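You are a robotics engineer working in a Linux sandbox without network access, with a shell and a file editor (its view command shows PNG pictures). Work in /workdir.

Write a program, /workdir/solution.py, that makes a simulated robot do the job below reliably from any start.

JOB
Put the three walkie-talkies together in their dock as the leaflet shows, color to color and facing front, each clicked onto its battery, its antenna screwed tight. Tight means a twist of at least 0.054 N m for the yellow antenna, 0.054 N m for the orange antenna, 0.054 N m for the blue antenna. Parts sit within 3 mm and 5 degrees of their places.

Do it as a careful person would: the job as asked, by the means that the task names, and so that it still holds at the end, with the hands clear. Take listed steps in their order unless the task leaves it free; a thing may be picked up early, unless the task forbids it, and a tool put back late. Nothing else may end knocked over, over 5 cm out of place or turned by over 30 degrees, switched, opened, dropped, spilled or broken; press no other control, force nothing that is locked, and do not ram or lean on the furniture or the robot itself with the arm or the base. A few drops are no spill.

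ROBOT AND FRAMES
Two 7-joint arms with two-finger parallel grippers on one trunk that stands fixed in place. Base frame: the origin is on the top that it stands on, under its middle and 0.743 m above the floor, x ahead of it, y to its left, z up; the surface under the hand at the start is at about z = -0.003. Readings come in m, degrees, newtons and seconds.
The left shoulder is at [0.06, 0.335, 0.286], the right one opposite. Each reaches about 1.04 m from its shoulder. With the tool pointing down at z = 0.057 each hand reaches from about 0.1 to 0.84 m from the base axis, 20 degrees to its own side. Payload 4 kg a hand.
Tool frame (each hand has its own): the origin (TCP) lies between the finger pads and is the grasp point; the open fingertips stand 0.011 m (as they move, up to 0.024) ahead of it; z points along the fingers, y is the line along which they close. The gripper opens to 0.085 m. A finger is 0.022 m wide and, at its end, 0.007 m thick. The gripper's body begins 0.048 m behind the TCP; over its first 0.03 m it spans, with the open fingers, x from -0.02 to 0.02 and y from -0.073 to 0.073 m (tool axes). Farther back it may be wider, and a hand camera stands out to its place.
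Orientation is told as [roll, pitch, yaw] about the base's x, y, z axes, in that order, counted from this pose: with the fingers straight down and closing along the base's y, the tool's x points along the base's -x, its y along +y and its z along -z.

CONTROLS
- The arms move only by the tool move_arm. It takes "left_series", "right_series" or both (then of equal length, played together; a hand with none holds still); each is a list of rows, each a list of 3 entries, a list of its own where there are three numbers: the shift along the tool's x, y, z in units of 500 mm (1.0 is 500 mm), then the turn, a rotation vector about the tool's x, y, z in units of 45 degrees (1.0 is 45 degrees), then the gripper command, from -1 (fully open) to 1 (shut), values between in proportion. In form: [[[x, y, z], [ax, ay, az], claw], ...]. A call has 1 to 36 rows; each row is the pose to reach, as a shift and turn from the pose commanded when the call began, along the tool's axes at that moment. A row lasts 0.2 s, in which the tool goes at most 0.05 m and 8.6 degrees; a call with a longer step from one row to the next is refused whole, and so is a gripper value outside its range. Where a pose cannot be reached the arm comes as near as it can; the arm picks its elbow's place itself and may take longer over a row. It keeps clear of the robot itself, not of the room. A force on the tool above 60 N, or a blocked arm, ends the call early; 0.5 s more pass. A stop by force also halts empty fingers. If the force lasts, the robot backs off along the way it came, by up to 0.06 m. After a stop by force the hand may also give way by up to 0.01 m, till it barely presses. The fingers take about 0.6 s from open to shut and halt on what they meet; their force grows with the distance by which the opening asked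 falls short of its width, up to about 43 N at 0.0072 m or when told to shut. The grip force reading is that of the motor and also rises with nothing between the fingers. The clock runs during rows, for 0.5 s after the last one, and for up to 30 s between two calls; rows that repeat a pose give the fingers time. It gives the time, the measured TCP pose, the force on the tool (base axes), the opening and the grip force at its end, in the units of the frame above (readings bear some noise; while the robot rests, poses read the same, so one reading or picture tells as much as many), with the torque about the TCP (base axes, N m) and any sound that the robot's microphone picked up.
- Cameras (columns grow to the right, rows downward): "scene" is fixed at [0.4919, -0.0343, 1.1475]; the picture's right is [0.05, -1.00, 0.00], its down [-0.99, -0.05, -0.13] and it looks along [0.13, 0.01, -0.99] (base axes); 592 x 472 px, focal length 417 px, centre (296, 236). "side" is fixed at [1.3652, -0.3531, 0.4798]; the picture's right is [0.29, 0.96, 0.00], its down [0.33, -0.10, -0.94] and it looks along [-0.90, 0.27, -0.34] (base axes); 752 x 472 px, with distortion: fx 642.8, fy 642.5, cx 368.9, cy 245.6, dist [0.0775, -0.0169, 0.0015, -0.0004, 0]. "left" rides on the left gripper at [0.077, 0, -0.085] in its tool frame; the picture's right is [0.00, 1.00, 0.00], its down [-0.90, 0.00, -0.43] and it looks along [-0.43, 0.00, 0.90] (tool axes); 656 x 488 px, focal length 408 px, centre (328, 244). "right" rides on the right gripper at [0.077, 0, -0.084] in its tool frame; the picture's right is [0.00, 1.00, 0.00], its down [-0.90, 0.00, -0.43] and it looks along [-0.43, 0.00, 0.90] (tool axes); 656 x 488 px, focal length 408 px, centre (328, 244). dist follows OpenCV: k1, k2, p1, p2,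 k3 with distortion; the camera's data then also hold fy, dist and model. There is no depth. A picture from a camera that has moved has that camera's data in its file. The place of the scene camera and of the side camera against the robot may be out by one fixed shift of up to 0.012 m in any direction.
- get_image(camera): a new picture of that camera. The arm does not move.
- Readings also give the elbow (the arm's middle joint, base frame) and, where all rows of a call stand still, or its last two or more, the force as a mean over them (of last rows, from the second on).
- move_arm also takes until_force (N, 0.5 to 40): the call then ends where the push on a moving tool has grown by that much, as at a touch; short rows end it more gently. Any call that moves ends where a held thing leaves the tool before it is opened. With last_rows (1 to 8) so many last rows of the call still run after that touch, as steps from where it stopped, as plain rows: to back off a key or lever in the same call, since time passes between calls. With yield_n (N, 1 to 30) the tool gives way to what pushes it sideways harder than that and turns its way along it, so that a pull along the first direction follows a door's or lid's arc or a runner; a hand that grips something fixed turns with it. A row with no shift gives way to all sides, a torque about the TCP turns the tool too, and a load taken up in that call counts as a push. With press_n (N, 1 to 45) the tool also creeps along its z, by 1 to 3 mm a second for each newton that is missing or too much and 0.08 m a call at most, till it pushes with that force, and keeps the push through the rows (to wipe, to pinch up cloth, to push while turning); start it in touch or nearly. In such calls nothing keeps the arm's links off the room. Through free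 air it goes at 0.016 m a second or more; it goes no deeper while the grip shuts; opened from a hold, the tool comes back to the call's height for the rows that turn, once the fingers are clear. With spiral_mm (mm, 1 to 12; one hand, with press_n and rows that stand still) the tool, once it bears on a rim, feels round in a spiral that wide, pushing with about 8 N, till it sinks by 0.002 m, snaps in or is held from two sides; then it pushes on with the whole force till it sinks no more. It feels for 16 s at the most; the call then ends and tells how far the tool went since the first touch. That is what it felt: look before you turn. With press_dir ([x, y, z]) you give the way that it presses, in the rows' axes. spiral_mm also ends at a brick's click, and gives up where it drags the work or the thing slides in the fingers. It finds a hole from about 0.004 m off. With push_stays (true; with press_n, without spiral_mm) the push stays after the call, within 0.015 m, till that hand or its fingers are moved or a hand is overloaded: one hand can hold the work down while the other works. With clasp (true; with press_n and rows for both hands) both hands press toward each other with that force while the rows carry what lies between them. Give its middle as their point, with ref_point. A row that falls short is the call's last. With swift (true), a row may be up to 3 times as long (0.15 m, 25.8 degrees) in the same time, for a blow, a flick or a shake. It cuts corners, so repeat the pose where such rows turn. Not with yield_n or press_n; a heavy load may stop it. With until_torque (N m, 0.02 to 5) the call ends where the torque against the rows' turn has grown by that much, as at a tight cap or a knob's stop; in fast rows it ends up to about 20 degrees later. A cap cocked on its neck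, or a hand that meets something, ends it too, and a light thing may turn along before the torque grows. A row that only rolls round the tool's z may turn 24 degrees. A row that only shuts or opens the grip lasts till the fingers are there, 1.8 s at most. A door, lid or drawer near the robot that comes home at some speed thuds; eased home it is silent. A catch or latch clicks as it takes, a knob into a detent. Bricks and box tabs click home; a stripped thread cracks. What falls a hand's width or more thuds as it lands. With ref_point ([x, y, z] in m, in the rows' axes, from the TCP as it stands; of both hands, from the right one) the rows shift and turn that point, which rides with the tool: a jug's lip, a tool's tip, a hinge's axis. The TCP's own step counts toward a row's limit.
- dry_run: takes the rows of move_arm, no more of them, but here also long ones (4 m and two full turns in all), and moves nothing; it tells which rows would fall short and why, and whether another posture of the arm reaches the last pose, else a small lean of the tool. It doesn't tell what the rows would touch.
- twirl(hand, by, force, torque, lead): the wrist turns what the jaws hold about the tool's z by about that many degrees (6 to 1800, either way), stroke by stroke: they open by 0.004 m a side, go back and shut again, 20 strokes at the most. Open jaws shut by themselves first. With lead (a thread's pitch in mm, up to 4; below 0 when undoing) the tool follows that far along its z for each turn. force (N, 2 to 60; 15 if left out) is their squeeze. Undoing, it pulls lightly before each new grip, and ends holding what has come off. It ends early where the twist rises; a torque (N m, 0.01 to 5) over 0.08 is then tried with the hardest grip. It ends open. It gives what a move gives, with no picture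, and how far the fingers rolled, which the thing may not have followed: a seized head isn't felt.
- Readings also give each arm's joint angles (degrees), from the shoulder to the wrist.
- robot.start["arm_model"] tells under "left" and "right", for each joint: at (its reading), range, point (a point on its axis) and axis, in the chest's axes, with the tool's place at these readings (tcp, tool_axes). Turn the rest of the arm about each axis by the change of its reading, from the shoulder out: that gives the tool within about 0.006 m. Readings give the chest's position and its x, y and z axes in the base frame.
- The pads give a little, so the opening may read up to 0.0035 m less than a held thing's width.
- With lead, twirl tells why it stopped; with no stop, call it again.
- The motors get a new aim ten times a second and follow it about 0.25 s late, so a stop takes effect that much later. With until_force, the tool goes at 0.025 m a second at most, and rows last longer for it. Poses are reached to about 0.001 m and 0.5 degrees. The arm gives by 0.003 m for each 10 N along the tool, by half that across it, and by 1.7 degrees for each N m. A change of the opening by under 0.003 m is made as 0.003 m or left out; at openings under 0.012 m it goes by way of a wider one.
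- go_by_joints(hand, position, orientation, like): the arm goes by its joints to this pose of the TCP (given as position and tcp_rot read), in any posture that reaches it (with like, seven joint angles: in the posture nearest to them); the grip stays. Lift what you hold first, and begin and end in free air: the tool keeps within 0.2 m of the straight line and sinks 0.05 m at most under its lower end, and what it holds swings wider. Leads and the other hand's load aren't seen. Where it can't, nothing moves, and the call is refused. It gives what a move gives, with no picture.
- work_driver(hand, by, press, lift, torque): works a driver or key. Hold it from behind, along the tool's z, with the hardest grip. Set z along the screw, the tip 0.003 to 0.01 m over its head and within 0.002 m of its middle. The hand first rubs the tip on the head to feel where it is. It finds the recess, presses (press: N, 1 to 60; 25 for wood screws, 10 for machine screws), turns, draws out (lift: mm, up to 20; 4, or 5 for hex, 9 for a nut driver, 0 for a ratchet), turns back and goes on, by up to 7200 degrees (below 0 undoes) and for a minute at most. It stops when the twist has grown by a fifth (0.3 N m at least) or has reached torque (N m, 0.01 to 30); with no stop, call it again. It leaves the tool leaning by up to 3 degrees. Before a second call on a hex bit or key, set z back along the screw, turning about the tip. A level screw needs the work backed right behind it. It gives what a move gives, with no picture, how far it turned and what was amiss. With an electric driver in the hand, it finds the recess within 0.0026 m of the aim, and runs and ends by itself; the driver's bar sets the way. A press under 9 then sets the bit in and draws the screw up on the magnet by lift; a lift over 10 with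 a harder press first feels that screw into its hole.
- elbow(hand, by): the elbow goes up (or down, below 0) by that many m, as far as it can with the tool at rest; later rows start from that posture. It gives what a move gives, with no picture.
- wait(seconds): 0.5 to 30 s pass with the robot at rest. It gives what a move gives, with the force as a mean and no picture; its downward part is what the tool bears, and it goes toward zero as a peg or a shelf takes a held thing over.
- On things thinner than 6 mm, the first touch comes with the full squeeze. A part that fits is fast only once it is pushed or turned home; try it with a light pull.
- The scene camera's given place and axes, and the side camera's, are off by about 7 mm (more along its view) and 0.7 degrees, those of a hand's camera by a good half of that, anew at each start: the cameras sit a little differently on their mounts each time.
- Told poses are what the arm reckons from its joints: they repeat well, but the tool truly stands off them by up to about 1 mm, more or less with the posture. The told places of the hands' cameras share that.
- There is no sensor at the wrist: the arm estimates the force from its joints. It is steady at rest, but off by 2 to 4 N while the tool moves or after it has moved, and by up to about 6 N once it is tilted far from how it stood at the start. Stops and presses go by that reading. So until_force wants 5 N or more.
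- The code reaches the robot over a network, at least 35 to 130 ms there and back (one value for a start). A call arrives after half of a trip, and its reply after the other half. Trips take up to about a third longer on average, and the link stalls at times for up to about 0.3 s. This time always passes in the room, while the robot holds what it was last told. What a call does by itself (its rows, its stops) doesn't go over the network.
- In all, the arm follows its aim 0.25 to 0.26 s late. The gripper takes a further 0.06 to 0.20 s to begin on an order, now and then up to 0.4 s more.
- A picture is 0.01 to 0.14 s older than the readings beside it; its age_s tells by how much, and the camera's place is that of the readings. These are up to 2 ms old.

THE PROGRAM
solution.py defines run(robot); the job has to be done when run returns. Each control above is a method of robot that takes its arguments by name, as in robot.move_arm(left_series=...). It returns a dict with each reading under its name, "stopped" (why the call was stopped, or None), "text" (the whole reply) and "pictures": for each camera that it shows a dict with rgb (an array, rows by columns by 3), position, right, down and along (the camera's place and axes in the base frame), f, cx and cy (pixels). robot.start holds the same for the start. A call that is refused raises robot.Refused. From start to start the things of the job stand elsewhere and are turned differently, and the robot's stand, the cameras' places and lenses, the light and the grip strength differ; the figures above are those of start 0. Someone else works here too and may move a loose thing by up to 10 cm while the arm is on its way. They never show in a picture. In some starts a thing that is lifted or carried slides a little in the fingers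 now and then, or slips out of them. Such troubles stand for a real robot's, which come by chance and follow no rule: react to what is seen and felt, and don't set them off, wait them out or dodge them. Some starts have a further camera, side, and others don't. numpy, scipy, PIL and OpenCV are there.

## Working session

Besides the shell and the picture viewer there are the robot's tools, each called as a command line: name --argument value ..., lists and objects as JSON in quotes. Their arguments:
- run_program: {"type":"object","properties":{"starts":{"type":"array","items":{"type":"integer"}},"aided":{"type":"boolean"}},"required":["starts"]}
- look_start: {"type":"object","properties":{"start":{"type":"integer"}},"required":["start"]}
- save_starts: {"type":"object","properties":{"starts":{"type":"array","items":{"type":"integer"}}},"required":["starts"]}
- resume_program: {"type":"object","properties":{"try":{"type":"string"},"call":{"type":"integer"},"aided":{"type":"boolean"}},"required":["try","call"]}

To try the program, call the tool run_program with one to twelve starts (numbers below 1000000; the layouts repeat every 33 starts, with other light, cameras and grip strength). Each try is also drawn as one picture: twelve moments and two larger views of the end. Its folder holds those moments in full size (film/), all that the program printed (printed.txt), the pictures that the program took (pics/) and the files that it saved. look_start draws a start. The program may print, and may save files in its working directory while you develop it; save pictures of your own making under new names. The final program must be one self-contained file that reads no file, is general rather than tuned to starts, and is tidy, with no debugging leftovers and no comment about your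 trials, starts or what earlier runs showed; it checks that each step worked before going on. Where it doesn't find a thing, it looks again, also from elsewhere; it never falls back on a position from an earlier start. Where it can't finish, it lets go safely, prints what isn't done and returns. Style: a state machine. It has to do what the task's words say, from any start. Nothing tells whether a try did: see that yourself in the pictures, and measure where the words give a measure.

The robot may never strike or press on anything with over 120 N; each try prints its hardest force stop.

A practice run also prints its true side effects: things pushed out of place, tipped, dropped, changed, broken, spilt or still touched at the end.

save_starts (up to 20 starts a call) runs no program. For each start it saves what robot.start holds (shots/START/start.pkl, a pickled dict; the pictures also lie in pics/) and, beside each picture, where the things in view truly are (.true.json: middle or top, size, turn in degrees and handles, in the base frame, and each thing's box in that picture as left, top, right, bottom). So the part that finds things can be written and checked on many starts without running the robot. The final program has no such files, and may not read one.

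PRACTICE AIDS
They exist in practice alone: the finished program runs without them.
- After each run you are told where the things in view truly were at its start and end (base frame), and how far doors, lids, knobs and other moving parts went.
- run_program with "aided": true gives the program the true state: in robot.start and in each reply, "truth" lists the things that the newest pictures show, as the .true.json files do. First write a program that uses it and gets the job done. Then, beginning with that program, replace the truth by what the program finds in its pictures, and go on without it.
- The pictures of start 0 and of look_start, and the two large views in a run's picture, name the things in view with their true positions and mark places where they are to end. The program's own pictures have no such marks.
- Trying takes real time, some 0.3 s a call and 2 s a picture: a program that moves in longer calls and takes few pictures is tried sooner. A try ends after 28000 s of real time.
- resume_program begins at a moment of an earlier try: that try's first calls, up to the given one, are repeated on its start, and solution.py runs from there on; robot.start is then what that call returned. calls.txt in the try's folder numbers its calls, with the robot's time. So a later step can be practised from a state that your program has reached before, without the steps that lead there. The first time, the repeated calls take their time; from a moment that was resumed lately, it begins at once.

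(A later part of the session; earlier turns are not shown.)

```bash
cd /workdir && grep -n "== SCREW" -A26 runs/014_start5/dbg.txt | cut -c1-170 | cut -d- -f2- | head -84; tail -5 runs/014_start5/printed.txt; ls runs/014_start5 | grep -v pkl
```

```text
380:354 == SCREW antenna blue
355    . 289 move_ r 1 [351.9 -20.9 195.9] j [ 19  28 -41  99  21  61  99] F [-1.9, 0.6, 0.1] Mz 0.09 op 0.0265 0.1  
356    . 290 move_ r 1 [352.1 -21.1 195.8] j [ 19  28 -41  99  21  61  99] F [-2.0, 0.7, 0.2] Mz 0.1 op 0.0149 18.8  
360    . 291 move_ r 12 [352.3 -20.7 195.2] j [ 95  55  96 102 -54  88 -66] F [-2.7, 1.1, -0.9] Mz 0.09 op 0.0149 18.2  
360    . 292 move_ r 1 [352.3 -20.8 195.2] j [ 95  55  96 102 -54  88 -66] F [-2.3, 1.8, -1.0] Mz 0.06 op 0.0235 0.1  
364    . 293 move_ r 12 [351.9 -21.4 194.8] j [  3  46 -77  99  46  75  76] F [0.8, -0.2, -1.8] Mz 0.01 op 0.0235 0.1  
366    . 294 move_ r 1 [351.6 -21.1 194.7] j [  3  46 -77  99  46  75  76] F [1.0, -0.3, -1.6] Mz -0.03 op 0.0149 18.8  
369    . 295 move_ r 12 [351.5 -20.7 194.3] j [ 96  55  96 102 -55  88 -66] F [-1.3, -1.4, -1.2] Mz -0.01 op 0.0149 18.8  
370    . 296 move_ r 1 [351.6 -21.2 194.5] j [ 96  55  96 102 -54  87 -66] F [0.1, 0.2, -1.4] Mz 0.06 op 0.0235 0.1  
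374    . 297 move_ r 12 [352.9 -20.9 194.5] j [  3  46 -77  99  47  74  76] F [-1.1, -0.7, -0.7] Mz 0.05 op 0.0235 0.1  
375    . 298 move_ r 1 [352.4 -21.1 194.6] j [  3  45 -77  99  47  74  76] F [-1.2, -1.5, 0.4] Mz -0.01 op 0.0149 18.8  
379    . 299 move_ r 12 [351.7 -20.2 193.9] j [ 96  55  96 102 -55  87 -66] F [-0.8, -1.3, 0.1] Mz -0.02 op 0.0149 18.9  
380    . 300 move_ r 1 [351.6 -21.1 193.9] j [ 96  55  96 102 -54  87 -66] F [-0.4, -1.1, 1.4] Mz -0.12 op 0.0235 0.1  
383    . 301 move_ r 12 [352.5 -21.  193.2] j [  3  46 -77  99  47  75  76] F [-1.3, 0.6, -2.2] Mz -0.02 op 0.0235 0.1  
385    . 302 move_ r 1 [352.3 -20.8 193.2] j [  3  46 -77  99  47  75  76] F [-1.0, 0.1, -1.9] Mz 0.0 op 0.0149 19.0  
388    . 303 move_ r 12 [352.1 -20.8 192.7] j [ 95  55  96 102 -55  87 -66] F [0.5, 1.3, -1.9] Mz -0.04 op 0.0149 18.9  
389    . 304 move_ r 1 [351.6 -21.3 192.8] j [ 96  55  96 102 -54  87 -66] F [0.0, 0.8, -1.2] Mz 0.01 op 0.0235 0.0  
393    . 305 move_ r 12 [352.3 -21.3 192.8] j [  3  46 -77  99  47  75  75] F [-0.3, -0.6, 0.6] Mz 0.07 op 0.0235 0.1  
394    . 306 move_ r 1 [352.3 -21.2 192.7] j [  3  46 -77  99  47  75  75] F [-0.4, -0.6, 1.0] Mz 0.02 op 0.0149 18.8  
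398    . 307 move_ r 12 [351.7 -19.9 193.6] j [ 96  55  96 102 -54  87 -66] F [-0.8, 0.5, -0.1] Mz 0.09 op 0.0149 18.6  
399    . 308 move_ r 1 [352.5 -21.3 192.6] j [ 95  55  95 102 -55  87 -66] F [0.7, 1.8, -0.3] Mz -0.04 op 0.024 0.1  
399 PRINT The blue antenna holds a twist of 0.13 N m.
399 == CHECK antenna blue
401    . 309 move_ r 6 [351.7 -20.9 272.7] j [ 96  49 100  93 -48  95 -71] F [-2.2, 1.0, -2.8] Mz -0.15 op 0.024 0.1  
401  pic 310 0.0s dock True sh 0.35 g 0.95 err[-0.5  0.1  0.3] yaw -0 tilt 0/0
401  is_seated antenna blue True sh 1.00 g 0.77 err[-0.1  0.2  1.8] yaw 0 tilt 0/0
401 == CHOOSE antenna blue
-
429:431 == SCREW antenna orange
432    . 327 move_ r 1 [419.7 -76.2 196.1] j [ 24  25 -15  97   7  59 113] F [-1.6, 0.9, 2.3] Mz 0.0 op 0.0265 0.0  
433    . 328 move_ r 1 [419.5 -76.2 195.9] j [ 24  25 -15  97   7  59 113] F [-2.1, 0.9, 1.8] Mz -0.04 op 0.0149 18.7  
437    . 329 move_ r 12 [420.  -75.2 195.6] j [ 82  56  94  99 -56  88 -68] F [-0.4, 0.3, 0.2] Mz 0.09 op 0.0149 18.4  
438    . 330 move_ r 1 [419.9 -75.6 195.5] j [ 82  55  94  99 -56  88 -67] F [-2.0, 0.9, -0.8] Mz -0.05 op 0.0235 0.0  
438 PRINT The orange antenna holds a twist of 0.14 N m.
438 == CHECK antenna orange
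440    . 331 move_ r 6 [419.9 -75.8 275.4] j [ 83  50  99  90 -50  96 -72] F [-3.1, -1.4, -1.9] Mz -0.1 op 0.0235 0.0  
440  pic 332 0.0s dock True sh 0.50 g 0.94 err[-0.   0.1  0.3] yaw -0 tilt 0/0
440  is_seated antenna orange True sh 1.01 g 0.93 err[ 0.6 -0.3 -0.2] yaw 0 tilt 0/0
440 == CHOOSE antenna orange
440  plan 1.7s yellow antenna ('1.26', 'right', (180, 15), False)
440 == PICK antenna yellow
445    . 333 elbow r 0 [420.2 -76.  275.1] j [  53   20   26   89   -9   72 -111] F [-0.7, -1.4, -1.9] Mz 0.02 op 0.0235 0.1  
450    . 335 move_ r 25 [ 711.8 -154.4  109.6] j [19 50  6 69 -2 47 -9] F [-2.6, 0.1, 0.1] Mz -0.03 op 0.0235 0.0  
450  pic 336 0.0s dock False sh 0.00 g 0.00 err[-0.   0.1  0.3] yaw -0 tilt 0/0
450   exp yellow antenna g 0.88 m 0 err[ 0.2 -0.6  0.4] yaw 0 tilt 0/0
451    . 337 move_ r 1 [ 715.  -152.9  105.2] j [19 50  6 68 -3 47 -9] F [-1.4, 0.4, 1.3] Mz -0.03 op 0.0235 0.2  
454    . 338 move_ r 13 [ 730.9 -151.3   42.2] j [19 57  6 67 -3 41 -9] F [0.1, 1.2, 1.3] Mz -0.09 op 0.0235 0.0  
456    . 339 move_ r 1 [ 730.9 -151.1   42.4] j [19 57  6 67 -3 42 -9] F [1.4, -0.1, 0.3] Mz -0.21 op 0.0149 38.8  
457    . 340 move_ r 3 [ 730.8 -151.9   66.3] j [19 55  6 66 -3 44 -9] F [-0.8, 0.8, -3.4] Mz 0.0 op 0.0149 38.5  
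457 == INSERT antenna yellow
463    . 342 move_ r 26 [ 492.4 -137.6  264.6] j [ -3  32 -30  77   1  79 107] F [-2.1, -0.6, -1.5] Mz -0.04 op 0.0149 39.1  
463  pic 343 0.1s dock True sh 0.45 g 0.94 err[-0.1 -0.4  0.3] yaw -0 tilt 0/0
463   held g 0.97 moved [ 0.3 -0.1  0.5  0.1 -0.2 -0. ] err[0.6 0.2 0.2] yaw 0 tilt 0/0 prior err[ 0.6 -0.  -0.3] yaw 0 tilt 0/0
465    . 344 move_ r 5 [ 493.1 -138.4  210.6] j [ -3  35 -29  84   2  70 107] F [-2.0, 1.0, -0.1] Mz 0.06 op 0.0149 39.2  
465  pic 345 0.0s dock True sh 0.36 g 0.92 err[-0.2 -0.3  0.3] yaw -0 tilt 0/0
-
461:468 == SCREW antenna yellow
469    . 349 move_ r 3 [ 488.7 -133.4  196.1] j [  7  31 -28  90  16  63 107] F [-1.3, 0.5, -1.0] Mz -0.06 op 0.0265 0.1  
470    . 350 move_ r 1 [ 488.5 -133.1  196.2] j [  7  31 -28  90  16  63 107] F [-0.8, 0.3, -1.0] Mz -0.05 op 0.0149 18.9  
474    . 351 move_ r 12 [ 487.9 -132.6  195.6] j [ 68  51  84  93 -51  83 -75] F [0.0, 2.4, 2.0] Mz 0.05 op 0.0149 18.6  
475    . 352 move_ r 1 [ 487.8 -132.7  195.6] j [ 68  51  84  93 -51  83 -75] F [-0.2, 1.8, 0.2] Mz 0.12 op 0.0235 0.1  
479    . 353 move_ r 12 [ 488.8 -133.4  195. ] j [-15  60 -89  90  60  89  71] F [0.8, 0.0, -2.4] Mz -0.07 op 0.0235 0.1  
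480    . 354 move_ r 1 [ 488.6 -133.3  194.7] j [-15  60 -89  90  60  89  71] F [0.5, 0.5, -2.6] Mz -0.03 op 0.0149 19.1  
484    . 355 move_ r 12 [ 487.8 -132.3  194.3] j [ 68  51  83  93 -51  83 -75] F [-0.9, 1.2, -1.3] Mz -0.12 op 0.0149 19.3  
485    . 356 move_ r 1 [ 487.7 -133.2  194.3] j [ 68  51  83  93 -51  83 -75] F [-1.2, 0.3, 0.6] Mz 0.02 op 0.0235 0.1  
485 PRINT The yellow antenna holds a twist of 0.14 N m.
485 == CHECK antenna yellow
487    . 357 move_ r 6 [ 488.1 -133.1  274.7] j [ 68  45  87  84 -45  92 -79] F [-2.1, -0.5, -1.1] Mz -0.05 op 0.0235 0.0  
487  pic 358 0.0s dock True sh 0.50 g 0.89 err[-0.7  1.3  0.3] yaw -0 tilt 0/0
487  is_seated antenna yellow True sh 1.00 g 0.73 err[0.3 2.4 0.8] yaw 0 tilt 0/0
487 == CHOOSE antenna yellow
487 == INSPECT antenna yellow
489    . 359 elbow r 0 [ 488.4 -133.   274.5] j [  49   26   39   83  -17   76 -105] F [-1.5, 0.2, 0.3] Mz 0.04 op 0.0235 0.0  
494    . 361 move_ r 21 [432.6 -39.7 334.9] j [41 22  5 73 -2 84  9] F [-1.4, -1.4, -1.5] Mz -0.02 op 0.0853 0.1  
494  pic 362 0.0s dock True sh 0.57 g 0.86 err[-0.7 -0.2  0.3] yaw -0 tilt 0/0
494  is_seated battery blue True sh 0.30 g 0.78 err[0.1 0.3 0.3] yaw 1 tilt 0/0
494  is_seated radio blue True sh 0.90 g 0.80 err[0.1 0.3 0.3] yaw 1 tilt 0/0
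494  is_seated antenna yellow True sh 1.01 g 0.76 err[0.2 0.8 0.8] yaw 0 tilt 0/0
494  is_seated battery yellow True sh 0.28 g 0.74 err[-0.4  0.3  0.3] yaw 1 tilt 0/0
494  is_seated radio yellow True sh 0.93 g 0.85 err[-0.4  0.3  0.3] yaw 1 tilt 0/0
494  is_seated antenna orange True sh 1.02 g 0.90 err[-0.  -0.7 -0.2] yaw 0 tilt 0/0
494  is_seated battery orange True sh 0.23 g 0.69 err[ 0.3 -0.2  0.3] yaw -0 tilt 0/0
494  is_seated radio orange True sh 0.91 g 0.85 err[ 0.3 -0.2  0.3] yaw -0 tilt 0/0
The blue antenna holds a twist of 0.13 N m.
The orange antenna holds a twist of 0.14 N m.
The yellow antenna holds a twist of 0.14 N m.
All three walkie-talkies are assembled.
sim 503 real 462 cpu 31
calls.txt
dbg.txt
film
film.png
pics
printed.txt
solution.py
```

```bash
cd /workdir && wc -l dev/src/*.py dev/hook.py && ls runs | tail -20
```

```text
  112 dev/src/00_head.py
   85 dev/src/10_shapes.py
  265 dev/src/20_vision.py
  204 dev/src/30_finding.py
  156 dev/src/40_arm.py
  139 dev/src/50_scene.py
   95 dev/src/60_plan.py
  119 dev/src/70_hands.py
  355 dev/src/80_job.py
   81 dev/hook.py
 1611 total
008_start0
009_start0
010_start0
011_start0
012_start11
012_start16
013_start12
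013_start13
013_start2
013_start24
013_start25
013_start31
013_start32
013_start33
013_start5
013_start6
013_start8
013_start9
014_start12
014_start5
```

```bash
cd /workdir && cat dev/src/00_head.py dev/src/10_shapes.py dev/src/40_arm.py
```

```text
"""Assemble three walkie-talkies in their dock: batteries, then radios, then antennas.

Things are found by fitting their known shapes to the hand cameras' pictures. A planner picks
the arm and the grasp, and sets a part down on the way if it has to be stood up, turned or
handed over. The class Job at the end is the state machine that runs and checks the steps.

Lengths are in metres, angles in radians; a pose is a 4 x 4 matrix in the base frame.
"""
import contextlib
import itertools
from collections import Counter, namedtuple
from enum import Enum

import cv2
import numpy as np
from scipy.spatial.transform import Rotation

DEG = np.pi / 180
X, Y, Z = np.eye(3)
TOOL_DOWN = np.diag([-1.0, 1.0, -1.0, 1.0])


class Setback(Exception):
    """A step did not work; the state machine decides how to go on."""


class DockMoved(Setback):
    """The dock has to be found anew."""


# ---------------------------------------------------------------- geometry

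def shift(offset):
    pose = np.eye(4)
    pose[:3, 3] = offset
    return pose


def turn(rotation_vector):
    pose = np.eye(4)
    pose[:3, :3] = cv2.Rodrigues(np.asarray(rotation_vector, float))[0]
    return pose


def nudge(step):
    """The pose of a shift step[:3] with a turn step[3:]."""
    return shift(step[:3]) @ turn(step[3:])


def step_of(pose):
    return np.r_[pose[:3, 3], Rotation.from_matrix(pose[:3, :3]).as_rotvec()]


def between(first, second):
    """The second pose as seen from the first."""
    return np.linalg.inv(first) @ second


def gap(first, second):
    """Distance and angle between two poses."""
    step = step_of(between(first, second))
    return np.linalg.norm(step[:3]), np.linalg.norm(step[3:])


def apply(pose, points):
    """Points carried by one pose or by each of a stack of poses."""
    return points @ np.swapaxes(pose[..., :3, :3], -1, -2) + pose[..., None, :3, 3]


def unit(vectors):
    return vectors / np.maximum(np.linalg.norm(vectors, axis=-1, keepdims=True), 1e-12)


def dot(first, second):
    return np.sum(first * second, axis=-1)


def wrap(angle):
    return (angle + np.pi) % (2 * np.pi) - np.pi


def bearing(vector):
    return np.arctan2(vector[..., 1], vector[..., 0])


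def angle_about(axis, first, second):
    return np.arctan2(dot(axis, np.cross(first, second)), dot(first, second))


def ramp(value, zero, one):
    return np.clip((value - zero) / (one - zero), 0, 1)


class Block:
    """A box that the hand has to keep clear of, given by two corners in its own frame."""

    def __init__(self, pose, low, high):
        self.pose = pose @ shift(np.add(low, high) / 2)
        self.half = np.subtract(high, low) / 2

    def distance(self, points):
        beyond = np.abs((points - self.pose[:3, 3]) @ self.pose[:3, :3]) - self.half
        return np.linalg.norm(np.maximum(beyond, 0), axis=-1) + np.minimum(beyond.max(-1), 0)


def clearance(poses, balls, blocks):
    """For each pose, the least room between the blocks and balls (x, y, z, radius) riding on it."""
    centres = apply(poses, balls[:, :3])
    room = np.full(centres.shape[:-2], np.inf)
    for block in blocks:
        room = np.minimum(room, (block.distance(centres) - balls[:, 3]).min(-1))
    return room


# ---------------------------------------------------------------- shapes
# Every part has its origin in the middle of its foot, z up and its front toward -y.
# The dock's origin is the middle of its top, the leaflet's the middle of its front edge.

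COLOURS = ("yellow", "orange", "blue")
KINDS = ("battery", "radio", "antenna")
POCKET_X = {"yellow": -0.088, "orange": 0.0, "blue": 0.088}
DOCK_HALF, DOCK_HEIGHT, POCKET_DEPTH = (0.134, 0.05), 0.042, 0.028
HALF_WIDTH, HALF_DEPTH = 0.027, 0.016
BATTERY_HEIGHT, PLUG_HEIGHT = 0.058, 0.008
RADIO_HEIGHT, KNOB_HEIGHT, STUD_X, STUD_HEIGHT = 0.082, 0.009, -0.015, 0.005
LEAFLET_HALF, LEAFLET_DEPTH, LEAFLET_HEIGHT, LEAFLET_RUN = 0.215, 0.2, 0.27, 0.577
TRAY_FLOOR, TRAY_RIM, HOLDER_HEIGHT = 0.004, 0.012, 0.012

# A convex piece. Its finish is a colour, "paint" (the part's own colour), "dark", "grey", "brass"
# or "print". It sits on the face of the part's first piece that has the normal `facing`.
Piece = namedtuple("Piece", "corners finish facing")


def box(x, y, z, finish, facing=None, rounding=0.0):
    corners = np.array(list(itertools.product(x, y, z)), float)
    if rounding:
        outward = np.sign(corners - corners.mean(0))[:, None]
        octant = unit(np.array(list(itertools.product((0.0, 1.0), repeat=3))[1:]))
        corners = (corners[:, None] + outward * rounding * (octant - 1)).reshape(-1, 3)
    return Piece(corners, finish, facing)


def cylinder(x, rings, finish, facing=None):
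    angles = np.arange(20) * np.pi / 10
    return Piece(np.array([(x + radius * np.cos(a), radius * np.sin(a), z)
                           for z, radius in rings for a in angles]), finish, facing)


def span(half, middle=0.0):
    return middle - half, middle + half


SHAPES = {
    "battery": [
        box(span(HALF_WIDTH), span(HALF_DEPTH), (0, BATTERY_HEIGHT), "paint", rounding=0.0024),
        box(span(0.0176), span(0.0076), (BATTERY_HEIGHT, BATTERY_HEIGHT + PLUG_HEIGHT), "dark", Z),
        box(span(0.02), [-HALF_DEPTH], (0.032, 0.052), "print", -Y)],
    "radio": [
        box(span(HALF_WIDTH), span(HALF_DEPTH), (0, RADIO_HEIGHT), "paint", rounding=0.003),
        cylinder(0.017, [(RADIO_HEIGHT, 0.0065), (RADIO_HEIGHT + KNOB_HEIGHT, 0.0065)], "dark", Z),
        cylinder(STUD_X, [(RADIO_HEIGHT, 0.0028), (RADIO_HEIGHT + STUD_HEIGHT, 0.0026)], "brass", Z),
        box(span(0.021), [-HALF_DEPTH], (0.008, 0.0755), "print", -Y),
        box([-HALF_WIDTH - 0.0006], span(0.007), (0.0395, 0.0685), "dark", -X)],
    "antenna": [
        cylinder(0, [(0, 0.0075), (0.038, 0.0075), (0.04, 0.0063)], "paint"),
        cylinder(0, [(0.04, 0.0059), (0.072, 0.005), (0.075, 0.0036)], "dark", Z)],
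    "dock": [box(span(DOCK_HALF[0]), span(DOCK_HALF[1]), (-DOCK_HEIGHT, 0), "grey", rounding=0.004)]
    + [box(span(0.028, x), span(0.017), [0], "dark", Z) for x in POCKET_X.values()]
    + [box(span(0.03, x), span(0.009, -0.033), [0], colour, Z) for colour, x in POCKET_X.items()],
    "leaflet": [Piece(np.array([(x, y, z) for x in span(LEAFLET_HALF) for y, z in (
        (0, 0), (LEAFLET_DEPTH, 0), (LEAFLET_RUN * LEAFLET_HEIGHT, LEAFLET_HEIGHT))]), "print", None)],
}


class Thing:
    """A part, the dock or the leaflet. What lies lower than `sunk_to` is hidden in a pocket or holder."""

    def __init__(self, kind, colour=None, pose=None, sunk_to=-np.inf):
        self.kind, self.colour, self.pose, self.sunk_to = kind, colour, pose, sunk_to
        self.key, self.pieces, self.votes = (kind, colour), SHAPES[kind], np.zeros(4)
        corners = np.vstack([piece.corners for piece in self.pieces])
        self.low, self.high = corners.min(0), corners.max(0)
        self.body = np.ptp(self.pieces[0].corners, axis=0)
        self.core = self.pieces[0].corners.min(0) + self.body / 2

    def __str__(self):
        return f"{self.colour} {self.kind}"

    def at(self, pose):
        return Thing(self.kind, self.colour, pose, self.sunk_to)

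    @property
    def middle(self):
        return apply(self.pose, self.core[None])[0]

    def block(self):
        return Block(self.pose, self.low, self.high)


# ---------------------------------------------------------------- arms

WIDE_OPEN, FINGER_PLAY, STAND_OFF = 0.085, 0.009, 0.07


def fingertip_lead(opening):
    """How far the fingertips stand ahead of the TCP; they swing on links of 57.5 mm."""
    return np.sqrt(0.0575 ** 2 - (0.037 - (WIDE_OPEN - opening) / 2) ** 2) - 0.033


def hand_balls(opening):
    """Balls that cover fingers, gripper, camera and wrist, in the tool frame."""
    tip, pad = fingertip_lead(opening), opening / 2
    finger = [(0.0075, pad + 0.004, tip - 0.0035, 0.0045), (0, pad + 0.004, tip - 0.0035, 0.0045),
              (0.007, pad + 0.005, tip - 0.012, 0.0055), (0.006, pad + 0.007, tip - 0.021, 0.007),
              (0.006, pad + 0.008, tip - 0.033, 0.008), (0.004, pad + 0.019, tip - 0.051, 0.014),
              (0.008, pad / 2 + 0.02, -0.06, 0.013), (0, pad / 3 + 0.044, -0.072, 0.018),
              (0, 0.035, -0.095, 0.03)]
    balls = {(sx * x, sy * y, z, r) for x, y, z, r in finger for sx in (-1, 1) for sy in (-1, 1)}
    balls |= {(0, 0, -0.105, 0.043), (0, 0, -0.15, 0.05), (0, 0, -0.2, 0.05), (0, 0, -0.255, 0.055),
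              (0, 0, -0.31, 0.065), (0.055, 0, -0.12, 0.025)}
    for side in (-1, 1):
        balls |= {(0.083, side * 0.01, -0.098, 0.028), (0.058, side * 0.025, -0.17, 0.035)}
    return np.array(sorted(balls))


class Arm:
    """One arm: its readings, what it can reach, and its moves."""

    def __init__(self, robot, side):
        self.robot, self.side = robot, side
        model = robot.start["arm_model"][side]
        joints = np.array(model["point"] + [model["tcp"]])
        self.shoulder = joints[1] + robot.start["chest position"]
        self.upper, self.fore, self.hand = np.linalg.norm(joints[3::2] - joints[1:7:2], axis=1)
        self.roll_sign = np.sign(np.dot(model["axis"][6], joints[7] - joints[5]))
        self.asked_opening = WIDE_OPEN
        self.lens_error, self.white = np.eye(4), np.ones(3, np.float32)
        self.note(robot.start)
        self.lens = between(self.pose, camera_pose(robot.start["pictures"][side]))

    def note(self, reply):
        def reading(name):
            return np.array(reply[f"{self.side}_{name}"])

        tilt = Rotation.from_euler("xyz", reading("tcp_rot"), degrees=True).as_rotvec()
        self.pose = shift(reading("position")) @ turn(tilt) @ TOOL_DOWN
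        self.joints = reading("joint angles") * DEG
        self.force, self.moment = reading("contact_force"), reading("moment")
        self.opening = float(reading("opening"))
        self.stopped, self.heard = reply["stopped"], str(reply.get("heard", ""))

    def posture(self, poses):
        """Shoulder-to-wrist distance, heading and three wrist angles with the elbow up."""
        tool_x, tool_z = poses[..., :3, 0], poses[..., :3, 2]
        wrist = poses[..., :3, 3] - self.hand * tool_z - self.shoulder
        stretch, heading = np.linalg.norm(wrist, axis=-1), bearing(wrist)
        cosine = (stretch ** 2 + self.fore ** 2 - self.upper ** 2) / (2 * stretch * self.fore)
        slope = np.arcsin(wrist[..., 2] / stretch) - np.arccos(np.clip(cosine, -1, 1))
        outward = unit(wrist * [1, 1, 0])
        forearm = outward * np.cos(slope)[..., None] + Z * np.sin(slope)[..., None]
        hinge = unit(np.cross(forearm, tool_z))
        return (stretch, heading, angle_about(forearm, np.cross(Z, outward), hinge),
                angle_about(hinge, forearm, tool_z),
                angle_about(tool_z, np.cross(tool_z, hinge), tool_x))

    def strain(self, poses, slack=0.0):
        """How awkward each pose is: 0 at ease, infinite out of reach. Slack widens the limits."""
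        stretch, heading, swing, bend, roll = self.posture(poses)
        longest = self.upper + self.fore
        loads = np.stack([(stretch - longest + 0.06) / 0.048, (0.31 - stretch) / 0.052,
                          (np.abs(heading) - 130 * DEG) / (40 * DEG),
                          (np.abs(swing) - 60 * DEG) / (55 * DEG),
                          (bend - 98 * DEG) / (15 * DEG), (32 * DEG - bend) / (20 * DEG),
                          (np.abs(roll) - 150 * DEG) / (22 * DEG)])
        cost = (np.maximum(loads, 0) ** 2).sum(0) + 0.6 * ramp(np.abs(roll), np.pi / 2, np.pi) ** 2
        return np.where(loads.max(0) > 1 + slack, np.inf, cost)

    def to_polar(self, pose):
        """A pose as radius, heading and height about the shoulder, lean (two numbers) and yaw."""
        offset = pose[:3, 3] - self.shoulder
        local = turn(-Z * bearing(offset)) @ pose
        lean = unit(np.cross(-Z, local[:3, 2])) * np.arccos(np.clip(-local[2, 2], -1, 1))
        yaw = bearing((turn(-lean) @ local)[:3, 0])
        return np.array([np.hypot(*offset[:2]), bearing(offset), offset[2], *lean[:2], yaw])

    def from_polar(self, polar):
        radius, heading, height, lean_x, lean_y, yaw = polar
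        return (shift(self.shoulder) @ turn(Z * heading) @ shift([radius, 0, height])
                @ turn([lean_x, lean_y, 0]) @ turn(Z * (yaw + np.pi)) @ TOOL_DOWN)

    def routes(self, goal):
        """Ways round the shoulder to the goal that the joints allow, the lowest first."""
        first, last = self.to_polar(self.pose), self.to_polar(goal)
        near = wrap(last[5] - first[5])
        for rise, upright in itertools.product((None, 0, 0.04, 0.08, 0.14, 0.2, 0.27), (0, 1)):
            for spin in (near, near - np.sign(near) * 2 * np.pi):
                last[5] = first[5] + spin
                corners = np.array([first, first, (first + last) / 2, last, last])
                if rise is not None:
                    corners[1:4, 2] = max(first[2], last[2]) + rise
                if upright:
                    corners[2, 3:5] = 0
                way = [first]
                for start, end in zip(corners, corners[1:]):
                    count = np.abs((end - start) / [0.03, 0.03 / end[0], 0.03, 0.1, 0.1, 0.12]).max()
                    way.extend(np.linspace(start, end, int(np.ceil(count)) + 1)[1:])
                way = np.array([self.from_polar(polar) for polar in way])
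                roll = np.unwrap(np.r_[self.roll_sign * self.joints[6], self.posture(way)[4]])
                if abs(roll[-1]) < 182 * DEG and np.isfinite(self.strain(way[2:], 0.2)).all():
                    yield way

    def rows(self, poses, start):
        steps = [step_of(between(start, pose)) for pose in poses]
        claw = float(np.clip(1 - 2 * self.asked_opening / WIDE_OPEN, -1, 1))
        return {f"{self.side}_series": [[(step[:3] / 0.5).tolist(),
                                         (step[3:] / (45 * DEG)).tolist(), claw] for step in steps]}

    def follow(self, corners, stride=0.045, swing=8.3 * DEG, **options):
        """Go in straight lines through the poses; False if the move was stopped."""
        poses = [self.pose]
        for corner in corners:
            start = poses[-1]
            count = max(1, int(np.ceil(np.max(np.divide(gap(start, corner), (stride, swing))))))
            step = step_of(between(start, corner))
            poses += [start @ nudge(step * (i + 1) / count) for i in range(count)]
        for i in range(1, len(poses), 36):
            self.note(self.robot.move_arm(**self.rows(poses[i:i + 36], poses[i - 1]), **options))
            if self.stopped:
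                return False
        return True

    def can_follow(self, way):
        picks = np.unique(np.linspace(0, len(way) - 1, 24).round().astype(int))
        return "short" not in self.robot.dry_run(**self.rows(way[picks], self.pose))["text"]

    def set_fingers(self, opening):
        self.asked_opening = opening
        self.follow([self.pose])

    def feel_toward(self, pose, force=8):
        """Go slowly to the pose; True if something was touched on the way."""
        return not self.follow([pose], stride=0.005, until_force=force)

    def back_off(self, distance=STAND_OFF):
        self.follow([self.pose @ shift(-Z * distance)], stride=0.015)

    def roll(self, angle, advance=0.0):
        return self.follow([self.pose @ nudge([0, 0, advance * share, 0, 0, angle * share])
                            for share in (0.5, 1)], swing=23.5 * DEG)

    def raise_elbow(self):
        with contextlib.suppress(self.robot.Refused):
            self.note(self.robot.elbow(hand=self.side, by=0.25))
```

```bash
cd /workdir && cat dev/src/50_scene.py dev/src/60_plan.py
```

```text
# ---------------------------------------------------------------- what is known

PARTS = list(itertools.product(KINDS, COLOURS))
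SEATS = {"battery": (0, 0, 0), "radio": (0, 0, BATTERY_HEIGHT),
         "antenna": (STUD_X, 0, BATTERY_HEIGHT + RADIO_HEIGHT + 0.002)}
IN_HAND = np.array([0.004, 0.0003, 0.004, 0.004, 0.1, 0.004])
DOCK_DRIFT = np.array([0.004, 0.004, 0, 0, 0, 0.03])
FAIR_FIT = 0.55


class Scene:
    """Where things are. A part is loose, held, seated in the dock, or else not found."""

    def __init__(self, arms):
        self.dock = self.leaflet = self.held = self.in_hand = self.table_tint = None
        self.loose, self.seated, self.last_seen, self.holders = {}, set(), {}, {}
        self.fixtures = [Block(np.eye(4), (-0.1, -0.06, 0), (0.06, 0.06, 1))]
        self.fixtures += [Block(shift(arm.shoulder), (-0.06, -0.06, -0.3), (0.06, 0.06, 0.1)) for arm in arms]
        self.headroom = LEAFLET_HEIGHT + 0.025
        self.bare = np.zeros((MAP_CELLS, MAP_CELLS), bool)

    @property
    def level(self):
        return self.dock.pose[2, 3] - DOCK_HEIGHT if self.dock else 0.0

    def beside_dock(self, x, y):
        return apply(self.dock.pose, np.array([[x, y, -0.01]]))[0]

    def in_seat(self, key):
        kind, colour = key
        pose = self.dock.pose @ shift([POCKET_X[colour], 0, -POCKET_DEPTH]) @ shift(SEATS[kind])
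        return Thing(kind, colour, pose, self.dock.pose[2, 3])

    def things(self, but=None):
        known = [self.dock, self.leaflet, self.held, *self.loose.values(), *map(self.in_seat, self.seated)]
        return [thing for thing in known if thing and thing.key != but]

    def blocks(self, but=None):
        return [thing.block() for thing in self.things(but) if thing not in (self.leaflet, self.held)]

    def fence_leaflet(self, doubt):
        half = LEAFLET_HALF + doubt
        for height in np.arange(6) * LEAFLET_HEIGHT / 6:
            self.fixtures.append(Block(self.leaflet.pose, (-half, LEAFLET_RUN * height, 0),
                                       (half, LEAFLET_DEPTH, height + LEAFLET_HEIGHT / 6)))

    def way_is_free(self, way, balls):
        """Straight up and down at its ends a way may pass closely; elsewhere it has to keep off."""
        plumb = [np.abs(way - end)[:, :2].max((1, 2)) < 0.004 for end in way[[0, -1]]]
        across = way[~np.logical_or(*plumb)]
        lowest = apply(across, balls[:, :3])[..., 2] - balls[:, 3]
        room = clearance(way, balls, self.fixtures)
        return (room.min() > min(0.02, room[0] - 0.003, room[-1] - 0.003)
                and (lowest > self.level + self.headroom).all()
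                and (clearance(across, balls, self.blocks()) > 0.018).all())

    def notice(self, view, expected=None):
        """Bring all that the view shows up to date; the expected part has to be in it."""
        if self.held:
            self.follow_held(view)
        self.follow_dock(view)
        confirmed = self.seated | {self.held and self.held.key}
        for key, part in list(self.loose.items()):
            if key == expected or share_in_view(view, part, self.things(key)) > 0.75:
                if settle(view, part, self.things(key)) > FAIR_FIT + 0.07:
                    confirmed.add(key)
                else:
                    del self.loose[key]
        for colour in COLOURS:
            for part in spot_parts(view, colour, self.dock, self.things()):
                if part.key not in confirmed:
                    confirmed.add(part.key)
                    self.loose[part.key] = part
        for key in confirmed & set(self.loose):
            part = self.loose[key]
            self.last_seen[key] = part.middle
            if part.kind != "antenna":
                weigh_sides(view, part, self.things(key))
            elif part.sunk_to > self.level + HOLDER_HEIGHT:
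                self.holders[key] = Block(part.pose, (-0.012, -0.012, 0), (0.012, 0.012, HOLDER_HEIGHT))
        self.map_bare_table(view)

    def follow_held(self, view):
        hand, others = view.arm.pose, self.things(self.held.key)
        refine(self.held, [view], others, IN_HAND, (24, 10, 4, 3), axes=hand)
        self.in_hand = between(hand, self.held.pose)

    def follow_dock(self, view):
        fit, others = self.dock.at(self.dock.pose), self.things(self.dock.key)
        share = share_in_view(view, fit, others)
        if share > 0.1:
            refine(fit, [view], others, DOCK_DRIFT, (14, 5, 3))
            if grade(view, fit, others) > FAIR_FIT:
                self.dock = fit
            elif share > 0.5:
                raise DockMoved("the dock is not where it was")

    def accept_dock(self, view, dock):
        """Take a rough sighting as the dock if it can be fitted to the view."""
        former, self.dock = self.dock, dock
        if former:
            dock.pose = shift(view.on_level(view.project(dock.middle), former.middle[2]) - dock.middle) @ dock.pose
        for reach in (14, 8, 3):
            refine(dock, [view], self.things(dock.key), [0.02, 0.02, 0 if former else 0.01, 0, 0, 0.1], [reach])
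        if share_in_view(view, dock, []) < 0.7 or grade(view, dock, self.things(dock.key)) < FAIR_FIT + 0.07:
            self.dock = former
        return self.dock is dock

    def is_seated(self, view, key):
        part, others = self.in_seat(key), self.things(key)
        if share_in_view(view, part, others) < 0.25:
            return True
        refine(part, [view], others, [0.002, 0.002, 0.001, 0.01, 0.01, 0.03], (6, 3))
        return grade(view, part, others) > FAIR_FIT

    def map_bare_table(self, view):
        """Mark the cells that have the colour of the table round the dock."""
        rgb, shown = plan_view(view, np.log(view.rgb), self.level)
        tint = rgb - rgb.mean(-1, keepdims=True)
        if self.table_tint is None:
            beside = np.abs(self.dock.block().distance(map_points(self.level)) - 0.04) < 0.02
            self.table_tint = np.median(tint[shown & beside], axis=0)
        tolerance = max(0.06, 0.45 * np.linalg.norm(self.table_tint))
        self.bare |= shown & (np.linalg.norm(tint - self.table_tint, axis=-1) < tolerance)

    def free_spots(self, near):
        """A few places of bare table, well apart, on the way from a point to the dock."""
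        room = cv2.distanceTransform(np.uint8(self.bare), cv2.DIST_L2, 5) * CELL
        places = map_points(self.level)[room > 0.06]
        for block in self.fixtures + self.blocks():
            places = places[block.distance(places) > 0.07]
        places = places[np.linalg.norm(places - self.dock.middle, axis=1) < 0.42]
        for _ in range(6):
            if len(places):
                detour = sum(np.linalg.norm(places - end, axis=1) ** 2 for end in (near, self.dock.middle))
                yield places[detour.argmin()]
                places = places[np.linalg.norm(places - places[detour.argmin()], axis=1) > 0.1]


# ---------------------------------------------------------------- planning

# `pose` is the tool's in the part's frame.
Grasp = namedtuple("Grasp", "name pose width tilt cost")
# One pick and place. `stop` is where the part is set down, or None if it goes into its seat.
Hop = namedtuple("Hop", "cost key arm grasp stop")


def grasps_of(part):
    """Grasps across the part's width and depth, tilted from straight down to level."""
    grasps, top = [], part.body[2] - 0.026
    for spin in range(0, 360, 30 if part.kind == "antenna" else 90):
        width = part.body[0 if spin % 180 else 1]
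        for tilt in (0, 15, -15, 30, -30, 45, -45, 60, -60, 90, -90):
            for height in (top, part.body[2] / 2, 0.02) if abs(tilt) == 90 else (top,):
                depth = np.interp(abs(tilt), (45, 90), (-0.003, 0.0055)) - fingertip_lead(width)
                pose = (shift(Z * height) @ turn(Z * spin * DEG) @ TOOL_DOWN
                        @ turn(Y * tilt * DEG) @ shift(Z * depth))
                grasps.append(Grasp((spin, tilt, height), pose, width, abs(tilt), 10 * width))
    return grasps


def hold_costs(scene, arms, part, poses, grasps):
    """What it costs to hold the part, by arm, pose and grasp: infinite where it can't be done."""
    blocks = scene.fixtures + scene.blocks(part.key) + list(scene.holders.values())
    costs = np.full((len(arms), len(poses), len(grasps)), np.inf)
    for column, grasp in enumerate(grasps):
        tools, balls = poses @ grasp.pose, hand_balls(grasp.width + FINGER_PLAY)
        balls[balls[:, 3] > 0.02, 3] += 0.008
        lowest = (apply(tools, balls[:, :3])[..., 2] - balls[:, 3])[:, balls[:, 3] > 0.012].min(1)
        rows = np.flatnonzero((tools[:, 2, 2] < -0.45) & (np.abs(tools[:, 2, 1]) < 0.4)
                              & (lowest > scene.level + TRAY_RIM + 0.005))
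        tools = tools[rows]
        stages = np.array([tools, tools @ shift(-Z * 0.02), tools @ shift(-Z * STAND_OFF),
                           shift(Z * 0.11) @ tools])
        room = clearance(stages, balls, blocks).min(0)
        common = np.where(room > 0, 2 * ramp(room, 0.006, 0) ** 2, np.inf) + 2 * (1 + tools[:, 2, 2])
        for layer, arm in enumerate(arms):
            costs[layer, rows, column] = common + arm.strain(stages).max(0)
    return costs


def plan(scene, arms, part, surcharge):
    """The first hop of the cheapest way from the part's place into its seat, or None.

    `surcharge(arm, grasp)` adds to the cost of that first hop.
    """
    grasps, yaws = grasps_of(part), np.arange(0, 360, 30) * DEG
    seat = scene.in_seat(part.key).pose
    seats = [seat @ turn(Z * yaw) for yaw in (yaws if part.kind == "antenna" else [0])]
    lying = [face for face in FACES[1:] if turn(face)[2, :3] @ part.pose[2, :3] > 0.7]
    stops = [resting(part, face, yaw, spot, scene.level)
             for spot in scene.free_spots(part.middle) for face in [FACES[0], *lying] for yaw in yaws]
    poses = np.array([part.pose, *stops, *seats])
    holding = hold_costs(scene, arms, part, poses, grasps)
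    taking = holding + [grasp.cost for grasp in grasps]
    holding[:, -len(seats):] += [(grasp.tilt / 20) ** 2 if grasp.tilt <= 45 else np.inf for grasp in grasps]

    stopover = (8 if part.kind == "antenna" else 2) + sum(
        np.linalg.norm(poses[:, :3, 3] - end[:3, 3], axis=1) for end in (part.pose, seat))
    to_go = np.r_[np.full(1 + len(stops), np.inf), np.zeros(len(seats))]
    for _ in range(3):
        onward = (holding + to_go[:, None]).min(1, keepdims=True)
        to_go[1:-len(seats)] = ((taking + onward).min((0, 2)) + stopover)[1:-len(seats)]
    first = np.array([[surcharge(arm, grasp) for grasp in grasps] for arm in arms])
    totals = holding + to_go[:, None] + (first if part is scene.held else first + taking[:, 0])[:, None]
    layer, row, column = np.unravel_index(totals.argmin(), totals.shape)
    if np.isinf(totals.min()):
        return None
    return Hop(totals.min(), part.key, arms[layer], grasps[column], poses[row] if row <= len(stops) else None)


def viewpoints(scene, arm, target, distance, lean):
    """Tool poses from which the arm's camera sees the target from that far, and their costs."""
    sideways = np.cross(unit((target - arm.shoulder) * [1, 1, 0]), Z)
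    aim = turn(lean) @ shift(-apply(arm.lens, np.array([[0, -0.08 * distance, distance]]))[0])
    tilts, yaws = np.array(list(itertools.product((0, 15, -15, 30, 45), range(0, 360, 15)))).T * DEG
    poses = np.array([shift(target) @ turn(sideways * tilt) @ turn(Z * yaw) @ TOOL_DOWN @ aim
                      for tilt, yaw in zip(tilts, yaws)])
    room = clearance(poses, hand_balls(WIDE_OPEN), scene.fixtures + scene.blocks())
    free = (room > 0.02) & (poses[:, 2, 3] > scene.level + scene.headroom)
    return poses, np.where(free, arm.strain(poses) + np.abs(tilts) / (15 * DEG), np.inf)


def roll_range(scene, arm, point, but):
    """The longest run of upright tool poses, 10 degrees apart, that the wrist can roll through."""
    upright = shift(point) @ TOOL_DOWN
    rolls = np.arange(-120, 121, 10) * DEG - arm.posture(upright)[4]
    poses = np.array([upright @ turn(Z * roll) for roll in rolls])
    room = clearance(poses, hand_balls(0.03), scene.fixtures + scene.blocks(but))
    free = (room > 0.002) & np.isfinite(arm.strain(shift(Z * STAND_OFF) @ poses))
    runs = [list(run) for fine, run in itertools.groupby(range(len(poses)), free.__getitem__) if fine]
    return poses[max(runs, key=len, default=[])]
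```

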